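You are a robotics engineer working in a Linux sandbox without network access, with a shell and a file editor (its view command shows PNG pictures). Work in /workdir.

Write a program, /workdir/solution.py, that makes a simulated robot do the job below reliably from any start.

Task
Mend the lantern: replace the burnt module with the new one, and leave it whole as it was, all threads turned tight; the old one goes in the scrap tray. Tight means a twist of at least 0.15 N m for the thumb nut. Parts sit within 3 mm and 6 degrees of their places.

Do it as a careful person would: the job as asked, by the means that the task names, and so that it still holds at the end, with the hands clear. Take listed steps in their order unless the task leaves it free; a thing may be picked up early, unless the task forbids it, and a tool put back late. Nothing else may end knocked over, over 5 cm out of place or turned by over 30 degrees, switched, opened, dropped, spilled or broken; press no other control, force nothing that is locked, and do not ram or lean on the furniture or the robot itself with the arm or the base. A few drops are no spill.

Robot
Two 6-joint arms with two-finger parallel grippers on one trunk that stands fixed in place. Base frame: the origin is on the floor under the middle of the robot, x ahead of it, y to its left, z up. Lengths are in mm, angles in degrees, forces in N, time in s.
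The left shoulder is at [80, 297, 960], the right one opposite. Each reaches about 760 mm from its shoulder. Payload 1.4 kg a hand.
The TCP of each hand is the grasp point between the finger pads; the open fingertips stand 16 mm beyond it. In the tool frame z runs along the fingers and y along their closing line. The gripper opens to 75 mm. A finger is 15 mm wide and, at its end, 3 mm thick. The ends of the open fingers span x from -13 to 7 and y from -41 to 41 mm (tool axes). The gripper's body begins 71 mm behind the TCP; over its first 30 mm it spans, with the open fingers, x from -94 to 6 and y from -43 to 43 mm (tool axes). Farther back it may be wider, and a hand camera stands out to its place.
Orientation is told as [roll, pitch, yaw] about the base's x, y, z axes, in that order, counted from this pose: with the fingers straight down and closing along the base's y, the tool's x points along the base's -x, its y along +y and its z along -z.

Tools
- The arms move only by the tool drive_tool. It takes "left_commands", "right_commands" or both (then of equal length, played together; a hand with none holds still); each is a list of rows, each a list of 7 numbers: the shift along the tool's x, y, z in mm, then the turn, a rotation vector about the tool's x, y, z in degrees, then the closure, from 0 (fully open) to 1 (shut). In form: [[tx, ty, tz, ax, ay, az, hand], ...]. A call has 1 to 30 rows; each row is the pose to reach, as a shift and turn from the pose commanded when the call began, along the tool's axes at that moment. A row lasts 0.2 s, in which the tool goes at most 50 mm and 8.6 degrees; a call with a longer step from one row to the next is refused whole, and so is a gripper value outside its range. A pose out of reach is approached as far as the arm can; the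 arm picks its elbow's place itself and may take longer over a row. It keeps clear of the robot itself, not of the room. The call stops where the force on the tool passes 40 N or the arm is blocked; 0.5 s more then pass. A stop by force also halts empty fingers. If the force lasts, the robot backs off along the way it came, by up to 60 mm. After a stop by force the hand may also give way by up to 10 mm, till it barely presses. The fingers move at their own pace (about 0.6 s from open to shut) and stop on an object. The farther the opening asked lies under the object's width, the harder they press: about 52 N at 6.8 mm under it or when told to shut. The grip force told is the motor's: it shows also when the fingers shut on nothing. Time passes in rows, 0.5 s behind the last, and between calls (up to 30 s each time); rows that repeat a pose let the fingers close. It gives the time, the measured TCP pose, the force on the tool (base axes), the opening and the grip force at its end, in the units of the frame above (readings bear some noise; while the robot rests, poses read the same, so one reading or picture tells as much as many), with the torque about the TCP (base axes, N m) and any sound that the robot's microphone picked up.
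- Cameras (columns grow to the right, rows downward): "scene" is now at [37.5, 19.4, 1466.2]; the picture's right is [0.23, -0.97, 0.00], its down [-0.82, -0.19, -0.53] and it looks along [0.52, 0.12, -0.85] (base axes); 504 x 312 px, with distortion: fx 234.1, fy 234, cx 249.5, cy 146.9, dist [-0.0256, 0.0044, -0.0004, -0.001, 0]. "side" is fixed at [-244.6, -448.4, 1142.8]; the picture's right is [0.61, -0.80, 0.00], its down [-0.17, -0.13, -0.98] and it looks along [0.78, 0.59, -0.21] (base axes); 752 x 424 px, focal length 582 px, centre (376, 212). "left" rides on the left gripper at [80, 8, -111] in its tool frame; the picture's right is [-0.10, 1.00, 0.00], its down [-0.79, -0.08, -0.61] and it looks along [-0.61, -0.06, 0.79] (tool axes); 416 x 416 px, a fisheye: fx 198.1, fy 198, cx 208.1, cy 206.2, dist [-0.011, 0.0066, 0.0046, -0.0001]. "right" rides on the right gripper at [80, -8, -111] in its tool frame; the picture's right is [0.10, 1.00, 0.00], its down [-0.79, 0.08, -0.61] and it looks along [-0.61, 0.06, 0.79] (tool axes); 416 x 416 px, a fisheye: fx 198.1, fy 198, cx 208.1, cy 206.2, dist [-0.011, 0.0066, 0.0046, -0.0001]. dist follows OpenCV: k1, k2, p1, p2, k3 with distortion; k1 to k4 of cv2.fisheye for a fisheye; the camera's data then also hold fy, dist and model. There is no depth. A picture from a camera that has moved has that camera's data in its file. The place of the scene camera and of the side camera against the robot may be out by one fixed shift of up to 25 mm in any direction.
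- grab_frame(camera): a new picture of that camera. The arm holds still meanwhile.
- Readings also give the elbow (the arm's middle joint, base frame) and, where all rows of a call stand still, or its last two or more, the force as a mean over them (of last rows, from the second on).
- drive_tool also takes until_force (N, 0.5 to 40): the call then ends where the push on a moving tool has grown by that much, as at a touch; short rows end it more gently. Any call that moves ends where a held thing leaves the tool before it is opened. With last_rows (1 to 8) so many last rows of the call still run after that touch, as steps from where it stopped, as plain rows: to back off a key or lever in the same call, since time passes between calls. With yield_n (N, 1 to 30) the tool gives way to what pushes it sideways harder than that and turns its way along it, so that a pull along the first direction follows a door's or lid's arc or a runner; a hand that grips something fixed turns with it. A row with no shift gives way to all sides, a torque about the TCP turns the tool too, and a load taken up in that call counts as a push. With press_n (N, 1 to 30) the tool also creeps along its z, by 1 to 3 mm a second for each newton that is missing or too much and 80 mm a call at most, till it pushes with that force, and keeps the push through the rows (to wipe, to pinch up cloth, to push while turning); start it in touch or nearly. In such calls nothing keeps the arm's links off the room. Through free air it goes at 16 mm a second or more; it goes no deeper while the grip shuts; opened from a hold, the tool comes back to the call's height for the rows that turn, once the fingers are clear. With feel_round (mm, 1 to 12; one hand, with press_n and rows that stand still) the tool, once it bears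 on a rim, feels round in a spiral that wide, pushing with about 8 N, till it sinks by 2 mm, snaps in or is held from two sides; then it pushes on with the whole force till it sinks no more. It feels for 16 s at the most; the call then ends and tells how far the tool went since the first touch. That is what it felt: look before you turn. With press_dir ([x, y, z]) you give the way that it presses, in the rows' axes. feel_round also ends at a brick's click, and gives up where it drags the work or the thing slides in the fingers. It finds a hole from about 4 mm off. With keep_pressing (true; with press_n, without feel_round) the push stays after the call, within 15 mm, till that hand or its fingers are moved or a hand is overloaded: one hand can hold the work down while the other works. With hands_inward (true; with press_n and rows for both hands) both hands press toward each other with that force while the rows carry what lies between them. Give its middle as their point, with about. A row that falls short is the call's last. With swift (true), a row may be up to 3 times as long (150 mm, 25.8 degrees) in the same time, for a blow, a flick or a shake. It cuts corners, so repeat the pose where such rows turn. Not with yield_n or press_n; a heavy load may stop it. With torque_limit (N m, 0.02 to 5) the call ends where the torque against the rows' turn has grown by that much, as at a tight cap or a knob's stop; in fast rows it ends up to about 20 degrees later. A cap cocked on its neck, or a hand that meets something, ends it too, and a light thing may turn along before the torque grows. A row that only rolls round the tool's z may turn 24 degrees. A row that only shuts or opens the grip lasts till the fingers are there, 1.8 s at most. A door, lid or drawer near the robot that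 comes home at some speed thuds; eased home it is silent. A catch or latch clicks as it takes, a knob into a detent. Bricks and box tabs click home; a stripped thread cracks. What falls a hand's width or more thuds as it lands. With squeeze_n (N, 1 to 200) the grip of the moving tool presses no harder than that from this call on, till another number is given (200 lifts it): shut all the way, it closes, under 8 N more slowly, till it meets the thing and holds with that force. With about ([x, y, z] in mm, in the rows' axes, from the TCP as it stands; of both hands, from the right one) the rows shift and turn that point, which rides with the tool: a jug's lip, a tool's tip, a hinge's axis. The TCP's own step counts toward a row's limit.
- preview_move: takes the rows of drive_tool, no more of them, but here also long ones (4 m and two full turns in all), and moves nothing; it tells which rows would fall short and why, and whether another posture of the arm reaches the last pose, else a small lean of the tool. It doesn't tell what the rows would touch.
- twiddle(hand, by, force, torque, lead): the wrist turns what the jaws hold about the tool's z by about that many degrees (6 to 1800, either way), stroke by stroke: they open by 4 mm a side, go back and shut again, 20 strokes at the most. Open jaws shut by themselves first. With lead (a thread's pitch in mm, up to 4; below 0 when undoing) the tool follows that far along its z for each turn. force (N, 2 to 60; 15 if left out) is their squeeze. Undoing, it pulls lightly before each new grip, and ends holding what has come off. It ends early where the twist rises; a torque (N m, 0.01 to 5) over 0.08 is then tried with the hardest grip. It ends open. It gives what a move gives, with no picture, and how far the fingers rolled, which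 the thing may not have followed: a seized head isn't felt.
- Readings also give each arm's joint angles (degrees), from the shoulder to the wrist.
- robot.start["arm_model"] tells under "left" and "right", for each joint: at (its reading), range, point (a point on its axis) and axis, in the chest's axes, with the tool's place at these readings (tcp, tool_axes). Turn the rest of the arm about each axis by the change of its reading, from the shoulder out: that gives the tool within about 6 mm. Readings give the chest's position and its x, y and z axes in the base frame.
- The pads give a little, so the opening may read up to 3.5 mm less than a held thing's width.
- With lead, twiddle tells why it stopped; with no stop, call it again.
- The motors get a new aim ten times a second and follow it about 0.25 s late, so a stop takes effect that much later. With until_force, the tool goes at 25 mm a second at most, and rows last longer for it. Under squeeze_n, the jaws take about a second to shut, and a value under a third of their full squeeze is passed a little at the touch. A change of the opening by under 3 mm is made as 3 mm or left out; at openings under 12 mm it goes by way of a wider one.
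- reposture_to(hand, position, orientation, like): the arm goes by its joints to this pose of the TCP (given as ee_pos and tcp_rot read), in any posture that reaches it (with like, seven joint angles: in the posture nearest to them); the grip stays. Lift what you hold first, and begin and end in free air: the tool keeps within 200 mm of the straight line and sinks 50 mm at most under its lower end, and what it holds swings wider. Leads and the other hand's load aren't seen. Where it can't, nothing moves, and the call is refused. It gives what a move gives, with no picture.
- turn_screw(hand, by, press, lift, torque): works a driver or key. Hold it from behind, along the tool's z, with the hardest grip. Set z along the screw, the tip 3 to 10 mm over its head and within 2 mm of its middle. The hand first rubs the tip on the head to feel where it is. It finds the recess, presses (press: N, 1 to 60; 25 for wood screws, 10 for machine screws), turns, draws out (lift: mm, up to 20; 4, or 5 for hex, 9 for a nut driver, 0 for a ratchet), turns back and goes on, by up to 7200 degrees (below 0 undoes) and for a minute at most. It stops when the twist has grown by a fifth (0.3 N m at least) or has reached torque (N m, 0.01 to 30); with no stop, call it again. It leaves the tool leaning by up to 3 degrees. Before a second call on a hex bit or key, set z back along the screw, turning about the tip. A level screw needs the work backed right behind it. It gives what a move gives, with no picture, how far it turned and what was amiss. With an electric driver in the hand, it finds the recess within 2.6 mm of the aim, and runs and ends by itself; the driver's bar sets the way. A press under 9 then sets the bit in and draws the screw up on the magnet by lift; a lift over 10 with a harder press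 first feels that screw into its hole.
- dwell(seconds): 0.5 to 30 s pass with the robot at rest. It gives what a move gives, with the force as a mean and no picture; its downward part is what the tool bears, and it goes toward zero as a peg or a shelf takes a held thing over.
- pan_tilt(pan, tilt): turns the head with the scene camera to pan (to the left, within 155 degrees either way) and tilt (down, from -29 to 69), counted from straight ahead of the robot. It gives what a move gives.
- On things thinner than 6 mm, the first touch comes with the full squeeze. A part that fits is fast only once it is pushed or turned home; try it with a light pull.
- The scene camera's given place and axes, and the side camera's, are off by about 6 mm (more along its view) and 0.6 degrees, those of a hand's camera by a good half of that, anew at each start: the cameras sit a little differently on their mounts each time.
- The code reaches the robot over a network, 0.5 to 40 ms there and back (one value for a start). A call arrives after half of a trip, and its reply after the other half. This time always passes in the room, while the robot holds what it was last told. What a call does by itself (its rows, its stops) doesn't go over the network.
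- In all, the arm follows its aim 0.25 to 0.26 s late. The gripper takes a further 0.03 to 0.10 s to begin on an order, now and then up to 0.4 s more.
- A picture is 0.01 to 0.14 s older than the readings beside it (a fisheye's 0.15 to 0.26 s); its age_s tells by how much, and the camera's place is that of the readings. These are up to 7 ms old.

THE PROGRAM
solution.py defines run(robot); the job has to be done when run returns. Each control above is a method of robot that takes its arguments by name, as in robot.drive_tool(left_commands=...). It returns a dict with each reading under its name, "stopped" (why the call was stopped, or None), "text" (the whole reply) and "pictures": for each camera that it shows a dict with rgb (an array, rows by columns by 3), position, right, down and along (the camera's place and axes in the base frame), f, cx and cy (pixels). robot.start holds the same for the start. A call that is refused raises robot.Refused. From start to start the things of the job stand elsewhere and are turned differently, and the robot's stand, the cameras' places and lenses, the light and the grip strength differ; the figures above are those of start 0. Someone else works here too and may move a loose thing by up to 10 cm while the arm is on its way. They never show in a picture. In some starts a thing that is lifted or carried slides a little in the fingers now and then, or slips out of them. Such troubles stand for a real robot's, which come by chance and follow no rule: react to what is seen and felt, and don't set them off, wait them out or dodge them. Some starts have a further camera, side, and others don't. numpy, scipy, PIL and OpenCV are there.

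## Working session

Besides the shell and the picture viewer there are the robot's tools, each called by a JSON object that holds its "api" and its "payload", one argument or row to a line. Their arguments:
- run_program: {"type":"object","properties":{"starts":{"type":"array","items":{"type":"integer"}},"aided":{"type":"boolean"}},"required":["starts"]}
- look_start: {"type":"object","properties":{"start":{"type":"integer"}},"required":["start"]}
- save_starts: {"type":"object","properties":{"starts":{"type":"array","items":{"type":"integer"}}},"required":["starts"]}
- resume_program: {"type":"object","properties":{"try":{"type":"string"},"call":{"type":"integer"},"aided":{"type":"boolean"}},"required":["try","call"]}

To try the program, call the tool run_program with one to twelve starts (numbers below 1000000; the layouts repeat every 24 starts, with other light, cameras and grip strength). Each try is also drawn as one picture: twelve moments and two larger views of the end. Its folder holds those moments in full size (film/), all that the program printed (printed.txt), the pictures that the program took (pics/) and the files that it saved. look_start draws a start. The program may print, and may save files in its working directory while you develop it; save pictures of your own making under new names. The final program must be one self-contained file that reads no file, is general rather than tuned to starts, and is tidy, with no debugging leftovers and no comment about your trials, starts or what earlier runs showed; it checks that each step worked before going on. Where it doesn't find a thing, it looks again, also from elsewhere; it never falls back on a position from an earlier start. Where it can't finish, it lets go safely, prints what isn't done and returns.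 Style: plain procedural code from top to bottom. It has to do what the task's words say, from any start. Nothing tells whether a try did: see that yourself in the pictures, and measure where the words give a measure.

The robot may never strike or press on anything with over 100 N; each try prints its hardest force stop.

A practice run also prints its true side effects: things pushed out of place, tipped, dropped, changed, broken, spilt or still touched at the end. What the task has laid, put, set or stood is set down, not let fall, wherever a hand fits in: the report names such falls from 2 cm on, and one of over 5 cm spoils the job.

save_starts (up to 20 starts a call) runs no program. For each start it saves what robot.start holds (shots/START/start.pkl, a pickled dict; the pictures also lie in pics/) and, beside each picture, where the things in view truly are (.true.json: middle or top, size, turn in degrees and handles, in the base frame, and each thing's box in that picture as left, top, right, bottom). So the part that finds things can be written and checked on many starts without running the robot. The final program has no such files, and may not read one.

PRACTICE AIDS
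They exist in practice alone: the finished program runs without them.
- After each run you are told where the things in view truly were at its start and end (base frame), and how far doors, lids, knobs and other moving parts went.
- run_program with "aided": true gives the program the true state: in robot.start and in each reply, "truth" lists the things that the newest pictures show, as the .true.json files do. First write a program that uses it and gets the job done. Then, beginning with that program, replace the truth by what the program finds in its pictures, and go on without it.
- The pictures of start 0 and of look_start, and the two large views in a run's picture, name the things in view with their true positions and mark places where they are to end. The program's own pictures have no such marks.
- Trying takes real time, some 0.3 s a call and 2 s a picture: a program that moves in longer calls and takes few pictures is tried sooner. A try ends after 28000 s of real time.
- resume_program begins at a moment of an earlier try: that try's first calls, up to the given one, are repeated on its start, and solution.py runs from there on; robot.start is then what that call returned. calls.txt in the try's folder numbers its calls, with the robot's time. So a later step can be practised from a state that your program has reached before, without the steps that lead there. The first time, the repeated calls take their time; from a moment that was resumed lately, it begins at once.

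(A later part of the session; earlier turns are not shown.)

```bash
cd /workdir; cat src/c_cam.py src/d_see.py
```

```text
# ---------------------------------------------------------------- pictures

def camera_place(raw):
    return pose(raw["position"], squared(np.column_stack([raw["right"], raw["down"], raw["along"]])))


def develop(raw):
    """A picture with its lens, and maps that tell how far each pixel is of a colour."""
    rgb = cv2.GaussianBlur(raw["rgb"].astype(np.float32), (0, 0), 0.6)
    pic = Box(rgb=rgb, raw=raw["rgb"], focal=np.array([raw["f"], raw.get("fy", raw["f"])]), centre=np.array([raw["cx"], raw["cy"]]),
              lens=np.array(raw.get("dist", np.zeros(5))), fisheye=raw.get("model") == "fisheye",
              place=camera_place(raw))
    r, g, b = np.moveaxis(rgb, 2, 0)
    total = r + g + b + 12
    pic.green = ramp((g - r) / total, 0.04, 0.10)
    warm = ramp((r - g) / total, 0.07, 0.15) * ramp(total, 90, 130)
    pic.orange = warm * ramp((g - b) / total, 0.03, 0.08)
    pic.red = ramp((r - g) / total, 0.15, 0.25) * ramp((g - b) / total, 0.08, 0.04)
    pic.level = np.median(g[pic.green > 0.9]) if (pic.green > 0.9).any() else 130.0
    pic.dark = ramp(np.maximum(r, g) / pic.level, 0.85, 0.65) * (1 - pic.green) * (1 - warm)
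    pic.coloured = np.maximum(pic.green, warm)
    pic.grey = (1 - pic.coloured) * (1 - pic.dark)
    pic.not_grey = 1 - pic.grey
    pic.pale = ramp(rgb.min(2) / pic.level, 0.58, 1.3)
    pic.yellow = (np.minimum(r, g) - b) / total
    lines = cv2.morphologyEx(rgb.min(2) / pic.level, cv2.MORPH_TOPHAT, np.ones((7, 7), np.uint8))
    pic.glass = cv2.dilate(ramp(lines, 0.06, 0.25), np.ones((3, 3), np.uint8))
    pic.hidden = np.zeros_like(total)
    pic.not_pale, pic.not_orange, pic.not_green = 1 - pic.pale, 1 - pic.orange, 1 - pic.green
    return pic


def project(pic, points):
    """Pixels of points in the camera's frame."""
    x, y, z, k = points[..., 0], points[..., 1], points[..., 2], pic.lens
    if pic.fisheye:
        radius = np.hypot(x, y) + 1e-9
        angle = np.arctan2(radius, z)
        s = angle * angle
        scale = angle * (1 + s * (k[0] + s * (k[1] + s * (k[2] + s * k[3])))) / radius
        u, v = x * scale, y * scale
    else:
        x, y = x / np.maximum(z, 1), y / np.maximum(z, 1)
        s = np.minimum(x * x + y * y, 4)
        scale = 1 + s * (k[0] + s * (k[1] + s * k[4]))
        u = x * scale + 2 * k[2] * x * y + k[3] * (s + 2 * x * x)
        v = y * scale + k[2] * (s + 2 * y * y) + 2 * k[3] * x * y
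    return np.stack([u, v], -1) * pic.focal + pic.centre


def sample(image, pixels):
    grid = np.atleast_2d(pixels).astype(np.float32)
    grid = grid[None] if grid.ndim == 2 else grid
    values = cv2.remap(image, grid[..., 0], grid[..., 1], cv2.INTER_LINEAR, borderMode=cv2.BORDER_CONSTANT)
    return values[0] if np.ndim(pixels) < 3 else values


def paint(pic, pixels, grow=0):
    mask = np.zeros(pic.rgb.shape[:2], np.uint8)
    polygon = [np.round(np.clip(pixels, -2000, 2000) * 8).astype(np.int32)]
    cv2.fillPoly(mask, polygon, 1, shift=3)
    if grow:
        cv2.polylines(mask, polygon, True, 1, 2 * grow, shift=3)
    return mask.astype(np.float32)


def outline(pic, T, solid):
    """Points along the silhouette of a convex solid, their pixels and their outward normals."""
    points = put(T, solid)
    ahead = points.mean(0) / np.linalg.norm(points.mean(0))
    across = np.cross([0, 1, 0], ahead)
    across /= np.linalg.norm(across)
    flat = np.column_stack([points @ across, points @ np.cross(ahead, across)]) / np.maximum(points @ ahead, 1)[:, None]
    hull = cv2.convexHull((flat * 1000).astype(np.float32), returnPoints=False)[:, 0]
    hull = np.r_[hull, hull[0]]
    length = np.r_[0, np.cumsum(np.linalg.norm(np.diff(project(pic, points[hull]), axis=0), axis=1) + 1e-6)]
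    marks = np.linspace(0, length[-1], int(np.clip(length[-1] / 2.5, 24, 300)), endpoint=False)
    rim = np.column_stack([np.interp(marks, length, solid[hull, i]) for i in range(3)])
    pixels = project(pic, put(T, rim))
    return rim, pixels, normals_of(np.roll(pixels, -1, 0) - np.roll(pixels, 1, 0))


def normals_of(tangents):
    return np.column_stack([tangents[:, 1], -tangents[:, 0]]) / (np.linalg.norm(tangents, axis=1)[:, None] + 1e-9)


def find_edges(pic, pixels, normals, inside, outside, reach):
    """Along each normal, the place where the one colour gives way to the other, and its trust."""
    along = np.arange(-reach - 3, reach + 3.01, 0.5)
    grid = pixels[:, None] + along[None, :, None] * normals[:, None]
    colour, count = sample(pic.rgb, grid), len(along) - 12
    match = sample(inside, grid)[:, 1:1 + count] * sample(outside, grid)[:, 11:11 + count]
    slope = np.linalg.norm(colour[:, 8:8 + count] - colour[:, 4:4 + count], axis=2)
    best = (match * slope / (1 + (along[6:-6] / (reach + 1)) ** 2)).argmax(1)
    each = np.arange(len(pixels))
    window = colour[each[:, None], best[:, None] + np.arange(13)]
    beyond = window[:, 10:].mean(1)
    contrast = window[:, :3].mean(1) - beyond
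    share = np.einsum("ijk,ik->ij", window - beyond[:, None], contrast) / ((contrast ** 2).sum(1)[:, None] + 1e-6)
    fine = 0.5 * (share[:, 3:10].sum(1) - 3.5)
    trust = match[each, best] * ramp(np.linalg.norm(contrast, axis=1), 8, 22) * (np.abs(fine) < 1.2)
    return pixels + (along[6 + best] + fine)[:, None] * normals, trust


def find_ridges(pic, pixels, normals, reach):
    """Along each normal, the middle of a thin pale line, and its trust."""
    along = np.arange(-reach - 4, reach + 4.01, 0.5)
    shade = sample(pic.rgb.min(2) / pic.level, pixels[:, None] + along[None, :, None] * normals[:, None])
    core = (shade[:, 6:-10] + shade[:, 8:-8] + shade[:, 10:-6]) / 3
    height = core - np.maximum(shade[:, :-16], shade[:, 16:])
    best = (height / (1 + (along[8:-8] / (reach + 1)) ** 2)).argmax(1)
    each = np.arange(len(pixels))
    window = shade[each[:, None], best[:, None] + np.arange(17)]
    window = np.maximum(window - window[:, 8:9] + 0.6 * np.abs(height[each, best])[:, None], 0)[:, 2:-2]
    fine = 0.5 * (window @ np.arange(-6, 7)) / (window.sum(1) + 1e-6)
    return pixels + (along[8 + best] + fine)[:, None] * normals, ramp(height[each, best], 0.06, 0.2)


def fit_edges(pic, place_of, measure, spread, reaches):
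    """Fits the numbers x so that the model at place_of(x) lies on the picture's edges.

    measure(T, reach) gives model points, edge pixels, normals and trust; spread is the covariance of x before the fit.
    """
    x, prior = np.zeros(len(spread)), np.linalg.inv(spread)
    for reach in reaches:
        points, edges, normals, trust = measure(place_of(x), reach)

        def misses(values):
            return ((project(pic, put(place_of(values), points)) - edges) * normals).sum(1)

        slopes = np.column_stack([(misses(x + step) - misses(x - step)) / 0.02 for step in 0.01 * np.eye(len(x))])
        for width in (reach, reach / 3, reach / 4):
            miss = misses(x)
            weight = 2 * trust / (1 + (miss / width) ** 2)
            normal = slopes.T @ (slopes * weight[:, None]) + prior
            x = x - np.linalg.solve(normal, slopes.T @ (weight * miss) + prior @ x)
    support = float((trust * (np.abs(misses(x)) < 0.8)).sum())
    return Box(x=x, T=place_of(x), support=support, count=len(miss), rms=float(np.sqrt((weight * misses(x) ** 2).sum() / (weight.sum() + 1e-9))), spread=np.linalg.inv(normal))  #dbg
    return Box(x=x, T=place_of(x), support=support, spread=np.linalg.inv(normal))


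def solid_edges(pic, T, faces, reach):
    """Edges of solids given as (points, colour inside, colour outside), the nearer ones last.

    A solid hides the edges behind it, and an edge in front of it cannot show against the green bench.
    """
    outlines, found = [outline(pic, T, solid) for solid, _, _ in faces], []
    masks = [paint(pic, pixels, 2) * (inside != "glass") for (_, pixels, _), (_, inside, _) in zip(outlines, faces)]
    for i, ((rim, pixels, normals), (_, inside, outside)) in enumerate(zip(outlines, faces)):
        covers = [pic.hidden] + masks[i + 1:] + (masks[:i] if outside == "green" else [])
        shown = np.max([sample(cover, pixels) for cover in covers], 0) < 0.5
        if inside == "glass":
            edges, trust = find_ridges(pic, pixels, normals, reach)
        else:
            edges, trust = find_edges(pic, pixels, normals, getattr(pic, inside), getattr(pic, outside), reach)
        found.append((rim, edges, normals, trust * shown))
    return [np.concatenate(column) for column in zip(*found)]


def finger_edge(width):
    """Points along both fingers' outlines in the tool's frame, and the way the outline runs there."""
    counts = [10, 8, 4, 2, 2, 10, 14, 5]
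    points = np.vstack([a + np.outer((np.arange(n) + 0.5) / n, b - a) for a, b, n in zip(FINGER, FINGER[1:], counts)])
    ways = np.repeat(np.diff(FINGER, axis=0), counts, 0)
    points, mirror = points + [0, width / 2, 0], np.array([1, -1, 1])
    return np.vstack([points, points * mirror]), np.vstack([ways, -ways * mirror])


def finger_mask(pic, arm, width):
    """Where the gripper hides the room in its own camera."""
    seen = inv(arm.mount)
    mask = paint(pic, project(pic, put(seen, GRIPPER_EDGE)), 2)
    for side in (1, -1):
        rim = np.vstack([[-70, 0, -50], FINGER, [5, 30, -70], [5, 0, -75]]) + [0, width / 2, 0]
        mask = np.maximum(mask, paint(pic, project(pic, put(seen, rim * [1, side, 1])), 2))
    return mask


def look(job, arm):
    """A picture from the hand's camera, with the tool's pose as far as it is known."""
    reply = job.robot.grab_frame(camera=arm.side)
    pic = develop(reply["pictures"][arm.side])
    pic.tool, pic.width = true_pose(job, arm), opening(job, arm)
    if pic.width > 70 and arm.mounted < 85:
        fit = fit_mount(arm, pic)
        say('  MOUNT', arm.side, fit.x, fit.support, fit.rms)  #dbg
        if fit.support > max(arm.mounted, 50):
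            arm.mount, arm.mounted = inv(fit.T), fit.support
    pic.place = pic.tool @ arm.mount
    pic.hidden = finger_mask(pic, arm, pic.width)
    keep(job, arm, reply, pic)  #dbg
    return pic


def fit_mount(arm, pic):
    """Finds how the camera sits on the hand from the outline of the open fingers."""
    points, ways = finger_edge(pic.width)
    nominal = arm.mount[:3, :3]
    place = np.array([80, 8 if arm.side == "left" else -8, -111.3])

    def measure(T, reach):
        pixels = project(pic, put(T, points))
        normals = normals_of(project(pic, put(T, points + 0.01 * ways)) - pixels)
        edges, trust = find_edges(pic, pixels, normals, pic.dark, pic.coloured, reach)
        return points, edges, normals, trust

    return fit_edges(pic, lambda x: inv(pose(place + x[:3], turn(x[3:]) @ nominal)), measure,
                     np.diag([4, 4, 4, 0.3, 0.3, 0.3]) ** 2, (14, 9, 6, 4, 3, 2))


# ---------------------------------------------------------------- the things
# Each thing's frame stands at the middle of its foot.

BASE = [(prism([(7.3, 62.2, 36.25, 24.8), (43.4, 62.2, 36.25, 24.8), (46, 60.4, 34.4, 23)]), "orange", "green")]
SEAT = [(lathe([(46, 24.8), (50.4, 24.8), (52, 23.3)]), "dark", "orange")]
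ROD_TIPS = [(lathe([(117.5, 2.5), (128, 2.5)], (x, 0)), "pale", "coloured") for x in RODS]
HOOD = [(prism([(8.3, 61.2, 29.25, 22.5), (11.1, 61.2, 29.25, 22.5)]), "orange", "green")]
NUT = [(lathe([(5, 12.1), (15, 12.1)]), "dark", "coloured")]
GLOBE = [(lathe([(0.5, 27.7)]), "glass", "green"), (lathe([(64, 27.7)]), "glass", "green")]
REFLECTOR = [(lathe([(8, 23.3), (16, 9)]), "pale", "not_pale")]
MODULE = [(lathe([(0, 20), (11, 20)]), "grey", "not_grey"), (lathe([(30, 7), (40, 7)]), "grey", "not_grey")]
BURNT = [(lathe([(0, 20), (11, 20)]), "not_green", "green")]
TRAY = [(prism([(0.5, 55.5, 45.5, 10), (23, 60, 50, 12), (26, 60, 50, 12)]), "not_green", "green")]


def placed(faces, T):
    return [(put(T, solid), inside, outside) for solid, inside, outside in faces]


def make_thing(name, faces, size, enough, grip=0, across=0, wide=FULL_OPENING, seat=(0, 0), entry=0, step=ANY_TURN):
    """size: half length, half width, height. enough: edge points that show it. grip: the TCP's height over its foot.

    across: the opening that holds it. wide: the opening that passes it. seat: x and z of its place in the lantern.
    entry: the height in the lantern at which it meets what guides it. step: the turn between the grips that fit it.
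    """
    return Box(name=name, faces=faces, size=size, enough=enough, grip=grip, across=across, wide=wide, entry=entry,
               seat=pose([seat[0], 0, seat[1]]), round=size[0] == size[1], pose=None, held=None, seen_by=None,
               step=step, fitted=seat[1] > 0, colour=None, lost=False, undone=0.0, misses=0, tight=True)


def make_things(job):
    job.lantern = make_thing("lantern", [], (62, 36, 135), 45, 126, 57.3)
    job.tray = make_thing("scrap tray", TRAY, (66, 56, 26), 55)
    job.nuts = [make_thing("thumb nut", NUT, (12, 12, 15), 16, 20, 22, 44, (x, THREAD_FOOT), 128) for x in RODS]
    job.hood = make_thing("hood", HOOD, (61, 29, 31), 50, 22, 57.3, 75, (0, 104), 121.5, 180)
    job.globe = make_thing("globe", GLOBE, (28.5, 28.5, 64), 35, 54, 56, 75, (0, 46), 74, 180)
    job.reflector = make_thing("reflector", REFLECTOR, (23, 23, 16), 25, 18, 45, 62, (0, 63), 92, 180)
    job.burnt = make_thing("burnt module", BURNT, (20, 20, 40), 20, 34, 13, 36, (0, 52), 60)
    job.module = make_thing("new module", MODULE, (20, 20, 40), 22, 34, 13, 36, (0, 52), 60, 90)
    job.module.fitted, job.tray.colour = False, "red"
    job.things = [job.lantern, job.tray, *job.nuts, job.hood, job.globe, job.reflector, job.burnt, job.module]
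    dress_lantern(job)


def dress_lantern(job):
    """Sets the lantern's model to the parts that are on it."""
    faces = list(BASE)
    if job.hood.fitted:
        faces += placed(HOOD, job.hood.seat)
    elif not job.reflector.fitted:
        faces += SEAT
    for nut, tip in zip(job.nuts, ROD_TIPS):
        faces += placed(NUT, nut.seat) if nut.fitted else [tip]
    job.lantern.faces = faces


# ---------------------------------------------------------------- finding things

def likeness(pic, thing, T, shifts):
    """How well the picture shows the thing, from 0 to 1, at each of some small shifts from T."""
    camera, nearer, score, total = inv(pic.place), [], 0, 0
    for solid, inside, _ in reversed(thing.faces):
        rim, pixels, normals = outline(pic, camera @ T, solid)
        weight, few = len(rim), slice(None, None, len(rim) // 30 + 1)
        shown = [all(cv2.pointPolygonTest(other, pixel, True) < -2 for other in nearer)
                 for pixel in pixels[few].tolist()]
        nearer.append(pixels.astype(np.float32))
        rim, normals, colour = rim[few][shown], normals[few][shown], getattr(pic, thing.colour or inside)
        if len(rim):
            pixels, within = (project(pic, put(camera, put(T, points) + shifts[:, None]))
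                              for points in (rim, 0.75 * rim + 0.25 * solid.mean(0)))
            depth, height = (0, 5) if inside == "glass" else (1.7, 2.2)
            match = sample(colour, pixels - depth * normals) * (1 - sample(pic.hidden, pixels))
            match *= sample(pic.green if thing.round else 1 - colour, pixels + height * normals)
            filled = 1 if inside == "glass" else sample(colour, within).mean(1)
            score, total = score + weight * np.mean(shown) * match.mean(1) * filled, total + weight * np.mean(shown)
    return score / total


def search(pic, thing, around, within, count=4):
    """The poses on the bench, near a place, at which the picture best shows the thing."""
    camera, found = inv(pic.place), []
    step = 2.0 * np.linalg.norm(put(camera, [*around, BENCH])) / pic.focal[0]
    marks = np.arange(-50 + step / 2, 50 + step / 2, step)
    shifts = np.array([(x, y, 0) for x in marks for y in marks])
    tiles = np.arange(-round(within / 100), round(within / 100) + 1) * 100
    for tile in (around + np.array([x, y]) for x in tiles for y in tiles):
        if put(camera, [*tile, BENCH])[2] > 50:
            for yaw in [0] if thing.round else range(0, 180, 10):
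                score = likeness(pic, thing, upright(*tile, BENCH, yaw), shifts)
                found.append((score.max(), upright(*(tile + shifts[score.argmax(), :2]), BENCH, yaw)))
    best = []
    for score, T in sorted(found, key=lambda item: -item[0]):
        if score > 0.1 and len(best) < count and all(apart(T, other) > 1.5 * thing.size[1] + 10 for _, other in best):
            best.append((score, T))
    return best


def apart(A, B):
    return float(np.linalg.norm(A[:2, 3] - B[:2, 3]))


def sight(job, arm, thing, pic=None, stray=0.5, guesses=()):
    """Looks at a thing that stands on the bench, and corrects its place and the arm's joint offsets together.

    stray tells how far (mm, degrees) it may be from where it was, or from the best of some guesses at its pose.
    No picture tells the first joint's offset from a swing of the thing round the shoulder, so that goes to the thing.
    """
    pic = pic or look(job, arm)
    spread = arm.spread.copy()
    spread[:6, :6] += np.diag(0.04 ** 2 + 0.25 ** 2 * np.minimum(arm.travel / 15, 1))
    if guesses or arm.watched is not thing or thing.seen_by is not arm:
        spread[6:], spread[:, 6:], stray = 0, 0, max(stray, 5)
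    spread[6:, 6:] += np.eye(3) * stray ** 2
    q, reaches = true_joints(job, arm), (24, 12, 7, 4, 2.5) if thing is job.tray else (12, 7, 4, 2.5)

    def fit_from(start):
        return fit_edges(pic, lambda x: inv(forward(arm, q + x[:6]) @ arm.mount) @ start @ upright(x[6], x[7], 0, x[8]),
                         lambda T, reach: solid_edges(pic, T, thing.faces, reach), spread, reaches)

    start, fit = max(((start, fit_from(start)) for start in guesses or [thing.pose]), key=lambda pair: pair[1].support)
    seen(job, arm, thing, pic, fit, start)  #dbg
    if fit.support < thing.enough * (0.5 if arm.load else 1):
        return False
    arm.offset = arm.offset + np.r_[0, fit.x[1:6]]
    arm.spread, arm.travel, arm.watched = fit.spread, np.zeros(6), thing
    swung = pose(arm.points[0]) @ upright(0, 0, 0, -fit.x[0] * arm.axes[0, 2]) @ pose(-arm.points[0])
    turned = stripe_turn(pic, fit.T) + fit.x[8] if thing is job.module else 0 if thing.round else fit.x[8]
    thing.pose, thing.seen_by = swung @ start @ upright(fit.x[6], fit.x[7], 0, turned), arm
    return True


def sight_held(job, arm, pic, slip):
    """Finds how the load sits between the fingers; slip is how far (mm, degrees) it is likely to have shifted."""
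    part, from_camera = arm.load, inv(arm.mount)
    fit, slid = (fit_edges(pic, lambda x: from_camera @ pose(x[:3], turn(x[3:])) @ part.held,
                           lambda T, reach: solid_edges(pic, T, part.faces, reach),
                           np.diag([shift, 0.4, shift, 0.3, min(shift, 2), 0.4]) ** 2, reaches)
                 for shift, reaches in ((slip, (6, 4, 2.5)), (4, (11, 7, 4, 2.5))))
    if slid.support > 1.4 * fit.support + 6:
        say('SLID', part.name, fit.support, slid.support, slid.x)  #dbg
        fit = slid
    seen_held(job, arm, part, pic, fit)  #dbg
    if fit.support >= part.enough / 2 and (part is not job.globe or np.linalg.norm(fit.x[:3]) > GLASS_DOUBT):
        part.held = arm.mount @ fit.T
    for solid, inside, _ in part.faces:
        if inside != "glass":
            pic.hidden = np.maximum(pic.hidden, paint(pic, outline(pic, from_camera @ part.held, solid)[1], 2))


def candidates(job, pic, thing, around, within):
    """The likely poses of a thing in a picture, best first, where no other thing of the job stands.

    The lantern's parts look much like other small things, so they count only where the bench was bare at first.
    """
    unmistakable = thing in (job.lantern, job.tray, job.module)
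    found = [(score, T) for score, T in search(pic, thing, around, within, 8) if score > 0.22
             and T[0, 3] > PLATE_FRONT + 20 and (unmistakable or on_map(job.room, T[:3, 3]) > 0)
             and all(beside(other, T[:3, 3]) > 0 or other.lost for other in standing(job, [thing]))]
    say('  SEARCH', thing.name, [(round(float(score), 2), T[:2, 3].round(), round(yellowness(pic, T), 2)) for score, T in found])  #dbg
    if thing is job.module:
        found = [(score, T) for score, T in found if score > 0.33 and yellowness(pic, T) > 0.025]
    return [T for _, T in found[:3]]


def yellowness(pic, T):
    """How much yellower the picture is where a new module at T would show its strips than on its white disc."""
    strips, disc = (project(pic, put(inv(pic.place) @ T, lathe(rings)))
                    for rings in ([(z, 7) for z in (14, 20, 26, 32)], [(11, 14)]))
    yellow = np.percentile(sample(pic.yellow * pic.not_green * pic.not_orange, strips), 95)
    return float(yellow - np.median(sample(pic.yellow, disc)))


def spot(job, arm, thing, stray=0.5):
    """Sights a thing, and seeks it round about if it is not where it was thought to be."""
    pic, last = look(job, arm), thing.pose
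    if stray < 10 and sight(job, arm, thing, pic, stray):
        return True
    for T in candidates(job, pic, thing, last[:2, 3], 100):
        turns = [0] if thing.round else [wrap(yaw_of(T) + quarter - yaw_of(last), 180) for quarter in (0, 90)]
        if sight(job, arm, thing, pic, 20, [upright(*T[:3, 3], yaw_of(last) + turned) for turned in turns]):
            return True
    return False


def stripe_turn(pic, T):
    """How far the module at T is turned, up to quarter turns: its pin holes lie under the gaps in its strips."""
    offsets = np.radians(np.arange(-54, 55, 3.0))
    angles = offsets + np.radians(bearing(inv(T)[:3, 3]))
    points = np.array([[(7 * np.cos(angle), 7 * np.sin(angle), z) for angle in angles] for z in range(16, 31, 2)])
    yellow = sample(pic.yellow, project(pic, put(T, points))).mean(0)
    waves = np.column_stack([np.cos(4 * angles), np.sin(4 * angles), np.ones(len(angles)), offsets ** 2])
    return bearing(-np.linalg.lstsq(waves, yellow, rcond=None)[0]) / 4


def plan_view(pic, image, z=BENCH):
    """A picture's map of the level z: one cell for each point of GRID."""
    points = put(inv(pic.place), np.dstack([GRID, np.full(GRID.shape[:2], z)]))
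    pixels = project(pic, points)
    pixels[points[..., 2] < 0.3 * np.linalg.norm(points, axis=2)] = -10
    return sample(image, pixels)
```

```bash
cd /workdir; cat src/e_plan.py
```

```text
# ---------------------------------------------------------------- keeping clear

def foot_points(thing):
    """Points round a thing's foot and along its middle."""
    a, b, _ = thing.size
    along = [(x, y, 0) for x in np.linspace(b - a, a - b, 3) for y in (-b, 0, b)]
    return np.vstack([prism([(0, a, b, 0.8 * b)])[::3], along])


def hand_points(width, load=None):
    """Points on the outside of the hand and its load, in the tool's frame."""
    side = np.vstack([FINGER_HULL + [0, width / 2, 0], HAND_HULL])
    return np.vstack([side, side * [1, -1, 1]] + ([put(load.held, foot_points(load))] if load else []))


def standing(job, skip=()):
    return [thing for thing in job.things if thing.pose is not None and thing.held is None and not thing.fitted
            and not any(thing is other for other in skip)]


def beside(thing, points):
    """How far points lie outside a thing, seen from above."""
    a, b, _ = thing.size
    corner = b if thing.round else 20
    beyond = np.abs(put(inv(thing.pose), points)[..., :2]) - [a - corner, b - corner]
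    return np.linalg.norm(np.maximum(beyond, 0), axis=-1) - corner


def on_map(chart, points):
    cells = np.clip(np.round((points[..., :2] - GRID[0, 0]) / CELL), 0, np.array(chart.shape) - 1).astype(int)
    return chart[cells[..., 0], cells[..., 1]]


def clearance(job, points, skip=()):
    """How near sets of points come to the things on the bench and to the plate that bears the arms."""
    gap = np.maximum(CLUTTER_RANGE - on_map(job.clutter, points), points[..., 2] - BENCH - CLUTTER_HEIGHT)
    gap = np.minimum(gap, np.maximum(points[..., 0] - PLATE_FRONT, points[..., 2] - PLATE_TOP))
    for thing in standing(job, skip):
        gap = np.minimum(gap, np.maximum(beside(thing, points), points[..., 2] - BENCH - thing.size[2]))
    return gap.min(-1)


def travel(job, arm, goal, width=None):
    """Takes the hand to a pose, no higher over the things on the way than it has to be."""
    start = true_pose(job, arm)
    path = [start] + line(arm, start, goal, 16)
    hull = hand_points(max(opening(job, arm), width or 0), arm.load)
    points, own = np.array([put(T, hull) for T in path]), np.array([T[2, 3] for T in path])
    need, berth = np.zeros(len(path)), 32 if arm.load is job.lantern else 22
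    for thing in standing(job):
        under = (BENCH + thing.size[2] + 10 - points[..., 2]) * (beside(thing, points) < berth)
        need = np.maximum(need, (under.max(1) > 0) * (own + under.max(1)))
    need = np.max([np.r_[need[1:], 0], need, np.r_[0, need[:-1]]], 0)
    level = np.maximum(own, np.minimum(np.maximum.accumulate(need), np.maximum.accumulate(need[::-1])[::-1]))
    poses = [raised(T, lift) for T, lift in zip(path, level - own)]
    last = poses[0]
    rows = [last] * 2 if level[0] > own[0] + 2 else []
    for T, after in zip(poses[1:], poses[2:] + [None]):
        gap = None if after is None else inv(last) @ after
        if gap is None or np.linalg.norm(gap[:3, 3]) > 40 or np.linalg.norm(turn_of(gap[:3, :3])) > 8.4:
            rows.append(T)
            last = T
    rows += ([last] * 2 + line(arm, last, goal, 20) if level[-1] > own[-1] + 2 else []) + [goal]
    whole = follow(job, arm, rows, width)
    check_load(job, arm)
    if not whole:
        raise Trouble("the arm was stopped on its way")


def holds(job, arm):
    return abs(opening(job, arm) - arm.load.across) < 3.5


def check_load(job, arm):
    if arm.load and not holds(job, arm):
        raise Trouble(f"the {arm.load.name} slipped out of the fingers")


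def rest(job, arm):
    """Draws an arm back to its side, out of the work and out of the head's view."""
    way = 50 * np.sign(arm.points[0, 1])
    if not arm.resting:
        travel(job, arm, tool_pose(round_shoulder(arm, way, 240, 1020), way))
    arm.resting = True


def other_arm(job, arm):
    return job.arms[arm is job.arms[0]]


# ---------------------------------------------------------------- choosing grips and places

def grip_on(part, yaw=0.0, lean=0.0):
    """The tool's pose in a part's frame. A flat part is taken with the fingertips, so the tool leans about these."""
    to_tips = pose([0, 0, 0 if part.round and part.size[2] > part.grip else -12])
    return to_tips @ tool_pose([0, 0, part.grip], yaw, lean) @ to_tips


def within_reach(arm, T, headway=HEADWAY):
    return reaches(arm, T) and reaches(arm, raised(T, headway))


def shortfall(gap, wanted):
    return np.maximum(wanted - gap, 0)


def fitting_grips(part, lean):
    """The grips with which a part can go into the lantern."""
    return [grip_on(part, yaw, lean) for yaw in range(0, 360, part.step)]


def all_grips(part, lean):
    if part.round:
        return [grip_on(part, yaw, lean) for yaw in range(0, 360, ANY_TURN)]
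    return [pose([shift, 0, 0]) @ grip for shift in (0, 25, -25) for grip in fitting_grips(part, lean)]


def failures_at(job, T):
    """How often a grip at this pose of the tool has come to nothing."""
    return sum(apart(T, other) < 10 and np.linalg.norm(turn_of((inv(T) @ other)[:3, :3])) < 8 for other in job.tried)


def best_grip(job, arm, part, T, grips, room):
    """Of the grips on a part at T that leave the hand this much room, the clearest and straightest; or None."""
    tools, hand = [T @ grip for grip in grips], np.vstack([hand_points(part.wide), SIGHT_LINE])
    gaps = np.minimum(clearance(job, np.array([put(tool, hand) for tool in tools]), [part]),
                      put(tools[0], HAND_HULL)[:, 2].min() - BENCH)
    rolls = np.array([abs(roll_of(arm, tool)) for tool in tools])
    for i in np.argsort(rolls + 8 * shortfall(gaps, 25) + [apart(T, tool) for tool in tools]):
        if gaps[i] > room and rolls[i] < 112 and failures_at(job, tools[i]) < 2 and within_reach(arm, tools[i]):
            return grips[i]
    return None


def roomy_cells(job, arm, near, far, room):
    cells = GRID[::5, ::5].reshape(-1, 2)
    radius = radius_of(arm, cells)
    return cells[(radius > near) & (radius < far) & (on_map(job.room, cells) > room)]


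def gap_on_way(job, part, cells):
    """How near a part's middle comes to the other things on its way from the lantern to each of some places."""
    start = job.lantern.pose[:2, 3]
    ways = start + np.linspace(0.2, 1, 9)[:, None, None] * (cells - start)
    points = np.dstack([ways, np.zeros(ways.shape[:2])])
    return np.min([beside(thing, points) for thing in standing(job, [part, job.lantern])], (0, 1))


def free_place(job, arm, part, grip, taker, lean):
    """A free place for a part held by this grip, where the taker gets hold of it again at this lean; or None."""
    hand, options = put(grip, hand_points(part.wide)), []
    cells = roomy_cells(job, arm, 235, 640, part.size[1] + 15)
    for roll in (0, 35, -35, 70, -70):
        places = [upright(*cell, BENCH, outward(arm, cell) + roll - tool_yaw(grip)) for cell in cells]
        feet, hands = (np.array([put(T, points) for T in places]) for points in (foot_points(part), hand))
        gap, clear, room = clearance(job, feet, [part]), clearance(job, hands, [part]), on_map(job.room, feet).min(1)
        cost = (np.linalg.norm(cells - job.lantern.pose[:2, 3], axis=1) + 0.4 * abs(roll)
                + 4 * shortfall(gap, 50) + 8 * shortfall(clear, 30) + 6 * shortfall(room, 45)
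                + shortfall(400, radius_of(arm, cells)) + shortfall(400, radius_of(taker, cells))
                + part.size[0] / 30 * shortfall(gap_on_way(job, part, cells), part.size[0] + 15))
        least = np.min([gap, clear, room], 0)
        options += [((least[i] < 12, cost[i]), T) for i, T in enumerate(places) if least[i] > 5]
    for _, T in sorted(options, key=lambda option: option[0]):
        again = tool_pose(T[:3, 3] + [0, 0, part.grip], outward(taker, T[:3, 3]), lean)
        if (within_reach(arm, T @ grip, 80) and within_reach(taker, again, 80)
                and best_grip(job, taker, part, T, fitting_grips(part, lean), 4) is not None):
            return T
    return None


def tray_place(job, arm, grip):
    """A place in the scrap tray that the arm reaches with this grip, or None."""
    way, radius = outward(arm, job.tray.pose[:3, 3]), radius_of(arm, job.tray.pose[:3, 3])
    for short in (0, 12):
        T = upright(*round_shoulder(arm, way, radius - short, BENCH + TRAY_FLOOR), way - tool_yaw(grip))
        if within_reach(arm, T @ grip):
            return T
    return None


def holding_grip(arm, T):
    """The grip on the nearer end of the hood, in the frame of a lantern at T."""
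    end = np.sign(put(inv(T), arm.points[0])[0])
    return tool_pose([35 * end, 0, 110], 90 + 90 * end, HOLDING_LEAN)


def holding_path(arm, T):
    """The tool's poses on its way to hold a lantern at T."""
    grip = holding_grip(arm, T)
    return [T @ pose([out * np.sign(grip[0, 3]), 0, up]) @ grip for out, up in ((55, 75), (50, 8), (0, 0))]


def can_hold(job, T, room=20):
    path = holding_path(job.helper, T)
    hands = np.array([put(step, hand_points(FULL_OPENING)) for step in path])
    return clearance(job, hands, [job.lantern]).min() > room and reaches(job.helper, path[-1], 15 + room)


def carrying_grip(job, start, goal):
    """The arm and the grip with which the lantern can go from one pose to another, or None."""
    for lean in (0, 10, -10, 20, -20, 30, 40):
        for arm in (job.worker, job.helper):
            for grip in (grip_on(job.lantern, yaw, lean) for yaw in (0, 180)):
                if all(abs(roll_of(arm, T @ grip)) < 114 and within_reach(arm, T @ grip) for T in (start, goal)):
                    return arm, grip
    return None


def next_stop(job, goal):
    """Where the lantern goes next: to its goal if one grip takes it there, else round on the spot."""
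    start = job.lantern.pose
    for T in (goal, *(start @ upright(0, 0, 0, turned) for turned in (90, -90, 180))):
        if carrying_grip(job, start, T) and carrying_grip(job, T, goal):
            return T
    raise Trouble("the lantern is out of reach")


def work_place(job):
    """Shares out the arms, and finds a pose for the lantern at which one works freely and the other can hold it."""
    for arm in sorted(job.arms, key=lambda arm: -len(roomy_cells(job, arm, 240, 440, 40))):
        job.worker, job.helper = arm, other_arm(job, arm)
        cells = roomy_cells(job, arm, 280, 390, 70)
        gaps = np.min([beside(thing, np.c_[cells, 0 * cells[:, 0]]) for thing in standing(job, [job.lantern])], 0)
        cost = (0.25 * np.linalg.norm(cells - job.lantern.pose[:2, 3], axis=1) + np.abs(radius_of(arm, cells) - 335)
                + 2 * shortfall(on_map(job.room, cells), 100) + 2 * shortfall(gaps, 135)
                + shortfall(580, radius_of(job.helper, cells)))
        for i in np.argsort(cost):
            for slant in (90, 80, 100, 72, 108) if gaps[i] > 90 else ():
                turned = wrap(outward(arm, cells[i]) + slant - yaw_of(job.lantern.pose), 180)
                T = upright(*cells[i], BENCH, yaw_of(job.lantern.pose) + turned)
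                if can_hold(job, T) and carrying_grip(job, job.lantern.pose, T):
                    return T
    raise Trouble("there is no place to work on the lantern")


# ---------------------------------------------------------------- surveying the bench

def overview(job, pan):
    for arm in job.arms:
        rest(job, arm)
    job.reading = job.robot.pan_tilt(pan=pan, tilt=57)
    reply = job.robot.grab_frame(camera="scene")
    count_call()  #dbg
    pic = develop(reply["pictures"]["scene"])
    pic.place = pose(job.head_shift) @ pic.place
    keep(job, None, reply, pic)  #dbg
    return pic


def views(job):
    """Pictures of the whole bench: from the head, then from each hand."""
    for pan in (5, 35, -25):
        yield overview(job, pan)
    for arm in job.arms:
        rest(job, other_arm(job, arm))
        for way in np.array([25, -15, -55]) * np.sign(arm.points[0, 1]):
            travel(job, arm, tool_pose(round_shoulder(arm, way, 370, 960), way))
            yield look(job, arm)


def inspect(job, arm, thing):
    """Looks at a thing from close by and at a slant; False if it is nowhere near where it was thought to be."""
    rest(job, other_arm(job, arm))
    way, radius = outward(arm, thing.pose[:3, 3]), radius_of(arm, thing.pose[:3, 3])
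    for lean, short in ((0, 0), (15, 15), (30, 30), (40, 60), (40, 120), (40, 180), (45, 240)):
        for height in (thing.size[2] + 70, 205):
            back = max(short, 0.6 * (height - thing.size[2] - 70))
            T = tool_pose(round_shoulder(arm, way, max(radius - back, 240), BENCH + height), way, lean)
            if reaches(arm, T) and clearance(job, put(T, hand_points(FULL_OPENING))) > 10:
                travel(job, arm, T, FULL_OPENING)
                return spot(job, arm, thing, 25)
    return False


def nearer_arm(job, thing):
    return min(job.arms, key=lambda arm: radius_of(arm, thing.pose[:3, 3]))


def locate(job, thing, pictures):
    """Finds a thing anywhere on the bench, and makes sure of it by a close look; returns its pose in the picture."""
    last = thing.pose
    for pic in pictures:
        for T in candidates(job, pic, thing, np.array([500, 50]), 400):
            turned = 0 if last is None else 180 * round(wrap(yaw_of(last) - yaw_of(T)) / 180)
            thing.pose, thing.lost = T @ upright(0, 0, 0, turned), last is not None
            if inspect(job, nearer_arm(job, thing), thing):
                thing.lost = False
                return T
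            thing.pose = last
    raise Trouble(f"the {thing.name} was not found")


def chart_bench(job, pic):
    """Maps how much bare bench lies round each point, and how near it is to things that are not part of the job."""
    bare = pic.green
    for thing in standing(job):
        a, b, height = thing.size
        hull = prism([(z, a, b, 0.6 * b) for z in (0, height)])
        bare = np.maximum(bare, paint(pic, outline(pic, inv(pic.place) @ thing.pose, hull)[1], 3))
    bare = cv2.medianBlur((plan_view(pic, bare) > 0.5).astype(np.uint8), 3)
    bare[[0, -1]], bare[:, [0, -1]] = 0, 0
    job.room = CELL * cv2.distanceTransform(bare, cv2.DIST_L2, 5)
    harmless = bare | (np.cumsum(bare, 0) == 0)
    job.clutter = shortfall(CELL * cv2.distanceTransform(harmless, cv2.DIST_L2, 5), CLUTTER_RANGE)


def cross_check(job, pic):
    """Lines the head's picture up with the things' places; one that is still far out takes its place from there."""
    shown = [(thing, (thing.pose - T)[:3, 3]) for thing in standing(job)
             for T in candidates(job, pic, thing, thing.pose[:2, 3], 100)[:1]]
    say('  CROSS', [(thing.name, gap[:2].round(), thing.pose[:2, 3].round()) for thing, gap in shown])  #dbg
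    if len(shown) > 2:
        shift = np.median([gap for _, gap in shown], 0)
        job.head_shift, pic.place = job.head_shift + shift, pose(shift) @ pic.place
        for thing, gap in shown:
            if np.linalg.norm(gap - shift) > 10 + thing.size[0] / 5:
                thing.pose, thing.seen_by = pose(shift - gap) @ thing.pose, None
    say('  CROSSED', [(thing.name, thing.pose[:2, 3].round()) for thing in standing(job)])  #dbg


def survey(job):
    """Finds the lantern, the tray and the new module, and the free part of the bench."""
    for arm in job.arms:
        place = true_pose(job, arm)[:3, 3]
        way = outward(arm, place)
        move(job, arm, tool_pose(round_shoulder(arm, way, min(radius_of(arm, place), 370), max(place[2], 950)), way))
    pic = overview(job, 5)
    seen_at = locate(job, job.lantern, chain([pic], views(job)))
    if apart(job.lantern.pose, seen_at) < 50:
        job.head_shift = (job.lantern.pose - seen_at)[:3, 3]
        pic.place = pose(job.head_shift) @ pic.place
    for thing in (job.tray, job.module):
        locate(job, thing, chain([pic], views(job)))
    pic = overview(job, 5)
    cross_check(job, pic)
    chart_bench(job, pic)
```

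```bash
cd /workdir; cat src/f_handle.py
```

```text
# ---------------------------------------------------------------- taking and setting down

def miss_of(job, arm, goal):
    return apart(true_pose(job, arm), goal)


def near(A, B, distance=20, angle=10):
    return apart(A, B) < distance and abs(wrap(yaw_of(A) - yaw_of(B))) < angle


def close_on(job, arm, part, place):
    """Shuts the fingers on a part that stands at a place; False if they do not find it there."""
    set_grip(job, arm, part.across - (SQUEEZE if part is not job.lantern else 2 * SQUEEZE))
    if abs(opening(job, arm) - part.across) > 3.5:
        return False
    part.held, arm.load = inv(true_pose(job, arm)) @ place, part
    part.held[1, 3], part.fitted = 0, False
    dress_lantern(job)
    return True


def let_go(job, arm, width):
    set_grip(job, arm, width)
    if arm.load:
        arm.load.held, arm.load, arm.weight = None, None, 0.0


def rise(job, arm, height, step=20):
    move(job, arm, raised(true_pose(job, arm), height), step=step)
    check_load(job, arm)


def rise_to(job, arm, height, step=20):
    rise(job, arm, max(BENCH + height - true_pose(job, arm)[2, 3], 0), step)


def reach_for(job, arm, guide, grip, over):
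    """Lowers the open fingers round a part, steered by the sight of the guide; grip is the tool's pose in its frame."""
    for height, tolerance in ((over, 3.0), (0, 1.5)):
        for _ in range(3):
            before = guide.pose
            lower(job, arm, raised(guide.pose @ grip, height))
            blocked = (true_pose(job, arm) - raised(guide.pose @ grip, height))[2, 3] > 8
            if blocked or not sight(job, arm, guide) or not near(before, guide.pose):
                return False
            if miss_of(job, arm, guide.pose @ grip) < tolerance:
                break
    return miss_of(job, arm, guide.pose @ grip) < 4


def in_sight(job, arm, thing, stray=3):
    """Looks at a thing again and finds it anew if need be; False if it is no longer where it was."""
    before = thing.pose
    if spot(job, arm, thing, stray):
        return near(before, thing.pose)
    if arm.load:
        raise Trouble(f"the {thing.name} is out of sight")
    locate(job, thing, views(job))
    return False


def grasp(job, arm, part, grip, guide=None):
    """Takes hold of a part on the bench, or on its guide, the lantern; False if the grip has to be chosen anew."""
    seat, guide = (part.seat, guide) if guide else (np.eye(4), part)
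    grip, over = seat @ grip, part.size[2] + 24 - part.grip
    rest(job, other_arm(job, arm))
    travel(job, arm, raised(guide.pose @ grip, max(over, guide.size[2] - grip[2, 3]) + 27), part.wide)
    if in_sight(job, arm, guide) and (part.fitted or within_reach(arm, guide.pose @ grip, HEADWAY / 2)):
        if reach_for(job, arm, guide, grip, over) and close_on(job, arm, part, guide.pose @ seat):
            return True
        let_go(job, arm, part.wide)
        rise_to(job, arm, guide.size[2] + 27)
    return False


def lift(job, arm, height):
    """Lifts the load gently till its foot is at this height, and looks how it sits in the fingers."""
    rise(job, arm, 12, 4)
    rise_to(job, arm, height + arm.load.grip, 15)
    sight_held(job, arm, look(job, arm), 1.5)


def pick_up(job, arm, part, grips, room=0.0):
    """Takes a part from the bench; False if this arm gets it with none of these grips that leave this much room."""
    for _ in range(6):
        if len(job.tried) > 30:
            raise Trouble(f"the {part.name} could not be picked up")
        grip = best_grip(job, arm, part, part.pose, grips, room)
        say('  GRIP', part.name, arm.side, room, None if grip is None else (grip[:3, 3].round(), round(tool_yaw(grip)), round(180 - tilt_of(grip))))  #dbg
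        if grip is None:
            break
        job.tried.append(part.pose @ grip)
        if grasp(job, arm, part, grip):
            job.tried.clear()
            lift(job, arm, 20)
            return True
    return False


def place_below(job, arm, level=BENCH):
    """The pose that the load would have if it stood upright on this level, straight under the hand."""
    place = true_pose(job, arm) @ arm.load.held
    return upright(*place[:2, 3], level, yaw_of(place))


def set_down(job, arm, T):
    """Stands the load at T, lets go and lifts the hand clear."""
    part = arm.load
    travel(job, arm, raised(T @ inv(part.held), 14))
    move(job, arm, raised(T @ inv(part.held), -3), step=5)
    if arm.weight:
        follow(job, arm, [raised(T @ inv(part.held), -3)] * 4, weight=0)
    check_load(job, arm)
    part.pose, part.seen_by = place_below(job, arm, T[2, 3]), None
    let_go(job, arm, part.wide)
    rise_to(job, arm, part.size[2] + 40)


def park(job, arm, taker=None, lean=0.0):
    """Stands the load on a free part of the bench, within the taker's reach at this lean, or else where it stood."""
    part = arm.load
    place = free_place(job, arm, part, inv(part.held), taker or arm, lean)
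    if place is None and part.pose is None:
        raise Trouble(f"there is no free place for the {part.name}")
    set_down(job, arm, part.pose if place is None else place)
    in_sight(job, arm, part)


def bearers(job):
    return [(arm, lean) for lean in (0, 20, 30, 40, 45, 50) for arm in (job.worker, job.helper)]


def stand_handy(job, part, lean):
    """Moves a part to where the worker can take it at this lean, with whichever grip leaves a hand the most room."""
    for room in (4, -4, -12, -30, -np.inf):
        for arm, slant in bearers(job):
            grips = all_grips(part, slant)
            grip = best_grip(job, arm, part, part.pose, grips, room)
            if (grip is not None and free_place(job, arm, part, grip, job.worker, lean) is not None
                    and pick_up(job, arm, part, grips, room)):
                return park(job, arm, job.worker, lean)
    raise Trouble(f"the {part.name} is out of reach")


def fetch(job, part, lean=0.0):
    """Gets a part into the worker's hand, by way of a better place if it stands too far off or is hemmed in."""
    for _ in range(4):
        if pick_up(job, job.worker, part, fitting_grips(part, lean)):
            return
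        stand_handy(job, part, lean)
    raise Trouble(f"the {part.name} could not be fetched")


def carry_lantern(job, choose_place):
    """Carries the lantern by its hood, just clear of the bench."""
    for _ in range(6):
        goal = choose_place(job)
        stop = next_stop(job, goal)
        arm, grip = carrying_grip(job, job.lantern.pose, stop)
        if grasp(job, arm, job.lantern, grip):
            job.home = job.lantern.pose if job.home is None else job.home
            follow(job, arm, [true_pose(job, arm)] * 4, weight=LANTERN_WEIGHT)
            rise(job, arm, 14, 5)
            set_down(job, arm, stop)
            in_sight(job, arm, job.lantern)
            if near(job.lantern.pose, goal, 25):
                return
    raise Trouble("the lantern could not be moved")


# ---------------------------------------------------------------- taking out and putting in

def handiest(job, grips):
    """Of some poses of the tool in the lantern's frame, the index of the one that rolls the wrist least."""
    return int(np.argmin([abs(roll_of(job.worker, job.lantern.pose @ grip)) for grip in grips]))


def take_out(job, part, lean=0.0):
    """Lifts a part out of the lantern, with the fingers clear of the rods."""
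    for _ in range(4):
        grips = [grip_on(part, yaw, lean) for yaw in (0, 180)]
        if grasp(job, job.worker, part, grips[handiest(job, grips)], job.lantern):
            return lift(job, job.worker, OVER_RODS)
    raise Trouble(f"the {part.name} could not be taken out")


def watch(job, arm, stray=0.5, slip=0.2):
    """The pose of the load in the lantern's frame, from one picture of both."""
    check_load(job, arm)
    pic = look(job, arm)
    sight_held(job, arm, pic, slip)
    if not sight(job, arm, job.lantern, pic, stray) and not spot(job, arm, job.lantern, 10):
        raise Trouble("the lantern is out of sight")
    T = inv(job.lantern.pose) @ true_pose(job, arm) @ arm.load.held
    if arm.load is job.module and T[2, 3] > job.module.entry + 18:
        job.module.held = job.module.held @ upright(0, 0, 0, 0.6 * stripe_turn(pic, inv(arm.mount) @ job.module.held))
    say('     PART in L', T[:3, 3].round(2), 'yaw', yaw_of(T), 'tilt', T[:2, 2] * 57.3); now(job, *NAMES[arm.load.name])  #dbg
    return T


def load_at(job, arm, height, yaw, aim=(0, 0, 0)):
    """The tool's pose with the load at a height over its place in the lantern."""
    return job.lantern.pose @ upright(arm.load.seat[0, 3] + aim[0], aim[1], height, yaw + aim[2]) @ inv(arm.load.held)


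def wiggle(job, arm, T, radius, twist):
    """Circles round a pose, turning to and fro."""
    phases = np.radians(np.arange(1, 17) * 45.0)
    sizes = np.minimum(np.arange(1, 17) / 6, 1)
    path = [pose(T[:3, 3] + size * radius * np.array([np.cos(phase), np.sin(phase), 0]),
                 turn([0, 0, size * twist * np.sin(2 * phase)]) @ T[:3, :3]) for phase, size in zip(phases, sizes)]
    follow(job, arm, path + [T, T])


def jitter_of(job, dip):
    """The shift and turn from the aim at which a dip is tried, as the sight may be a little out."""
    keyed = job.worker.load is job.module
    radius = min(dip * (0.1 * (dip > 3) if keyed else 0.3 * (dip > 1)), 1.5)
    twist = TRIAL_TURNS[dip % len(TRIAL_TURNS)] if keyed else 0
    return np.array([radius * np.cos(2.4 * dip), radius * np.sin(2.4 * dip), twist])


def fit_in(job, arm, yaw, dips):
    """Lowers the load into its place, correcting by sight after each miss; True once it is down."""
    part, aim = arm.load, np.zeros(3)
    home = part.seat[2, 3]
    lower(job, arm, load_at(job, arm, part.entry + 6, yaw))
    watch(job, arm)
    for dip in dips:
        jitter = jitter_of(job, dip)
        lower(job, arm, load_at(job, arm, part.entry + 1, yaw, aim + jitter), 5)
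        T = watch(job, arm)
        if T[2, 3] < part.entry - 2.5:
            move(job, arm, load_at(job, arm, home - 2, yaw, aim + jitter), step=4)
            T = watch(job, arm)
            if T[2, 3] > home + SEATED and part not in job.nuts:
                say('WIGGLE')  #dbg
                wiggle(job, arm, load_at(job, arm, T[2, 3] - 6, yaw + jitter[2]), 3, 2)
                T = watch(job, arm)
            if apart(T, part.seat) < 4 if part in job.nuts else T[2, 3] < home + SEATED:
                return True
        aim = np.clip(aim + 0.7 * (jitter - [*(T - part.seat)[:2, 3], wrap(yaw_of(T) - yaw)]), -3, 3)
    return False


def put_in(job, yaws):
    """Brings the load to its place in the lantern, trying these turns of it one after the other."""
    arm = job.worker
    travel(job, arm, load_at(job, arm, OVER_RODS, yaws[0], (0, 0 if arm.load.round else 70, 0)))
    watch(job, arm, 3, 1.5)
    for dips in (range(4), range(4, 9), range(9, 13), range(13, 18)):
        for yaw in yaws:
            move(job, arm, load_at(job, arm, min(arm.load.entry + 25, OVER_RODS), yaw), step=15)
            watch(job, arm, 0.5, 1)
            if fit_in(job, arm, yaw, dips):
                return
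            rise(job, arm, 15, 8)
    raise Trouble(f"the {arm.load.name} did not go in")


def leave_fitted(job):
    part = job.worker.load
    let_go(job, job.worker, part.wide)
    part.fitted = True
    dress_lantern(job)


def refit(job, part):
    """Fits a part from the bench. The seat's pins enter the module under every second gap between its strips."""
    keyed = part is job.module
    if part.fitted:
        return
    fetch(job, part, MODULE_LEAN if keyed else 0)
    grip, yaws = inv(part.held), []
    for yaw in (0, 90) if keyed else (0,):
        grips = [upright(0, 0, 0, yaw + half) @ grip for half in (0, 180)]
        as_it_was = not keyed and abs(roll_of(job.worker, job.lantern.pose @ grips[0])) < 112
        yaws.append(yaw + (0 if as_it_was else 180 * handiest(job, grips)))
    put_in(job, yaws)
    leave_fitted(job)
    rise_to(job, job.worker, 165)
    in_sight(job, job.worker, job.lantern)


def scrap(job):
    """Stands the burnt module in the tray, by way of a place on the bench if the tray is beyond this grip's reach."""
    part = job.burnt
    for _ in range(6):
        arm = next((arm for arm in job.arms if arm.load), None)
        place = arm and tray_place(job, arm, inv(part.held))
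        if place is not None:
            travel(job, arm, raised(place @ inv(part.held), 45))
            if in_sight(job, arm, job.tray, 5) and tray_place(job, arm, inv(part.held)) is not None:
                set_down(job, arm, tray_place(job, arm, inv(part.held)))
                if in_tray(job, arm):
                    return
                locate(job, part, views(job))
            continue
        ways = [(taker, lean) for taker, lean in bearers(job)
                if tray_place(job, taker, grip_on(part, 0, lean)) is not None]
        if not ways:
            break
        if arm:
            park(job, arm, *ways[0])
        if not pick_up(job, ways[0][0], part, all_grips(part, ways[0][1])):
            fetch(job, part)
    raise Trouble("the burnt module could not be put into the tray")


def in_tray(job, arm):
    """Whether the hand's camera shows something on the tray's red floor where the burnt module was stood."""
    pic = look(job, arm)
    disc = put(inv(pic.place) @ job.burnt.pose, lathe([(11, 12)]))
    say('  INTRAY', beside(job.tray, job.burnt.pose[:3, 3]), sample(pic.red, project(pic, disc)).mean())  #dbg
    job.scrapped = beside(job.tray, job.burnt.pose[:3, 3]) < -10 and sample(pic.red, project(pic, disc)).mean() < 0.6
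    return job.scrapped
```

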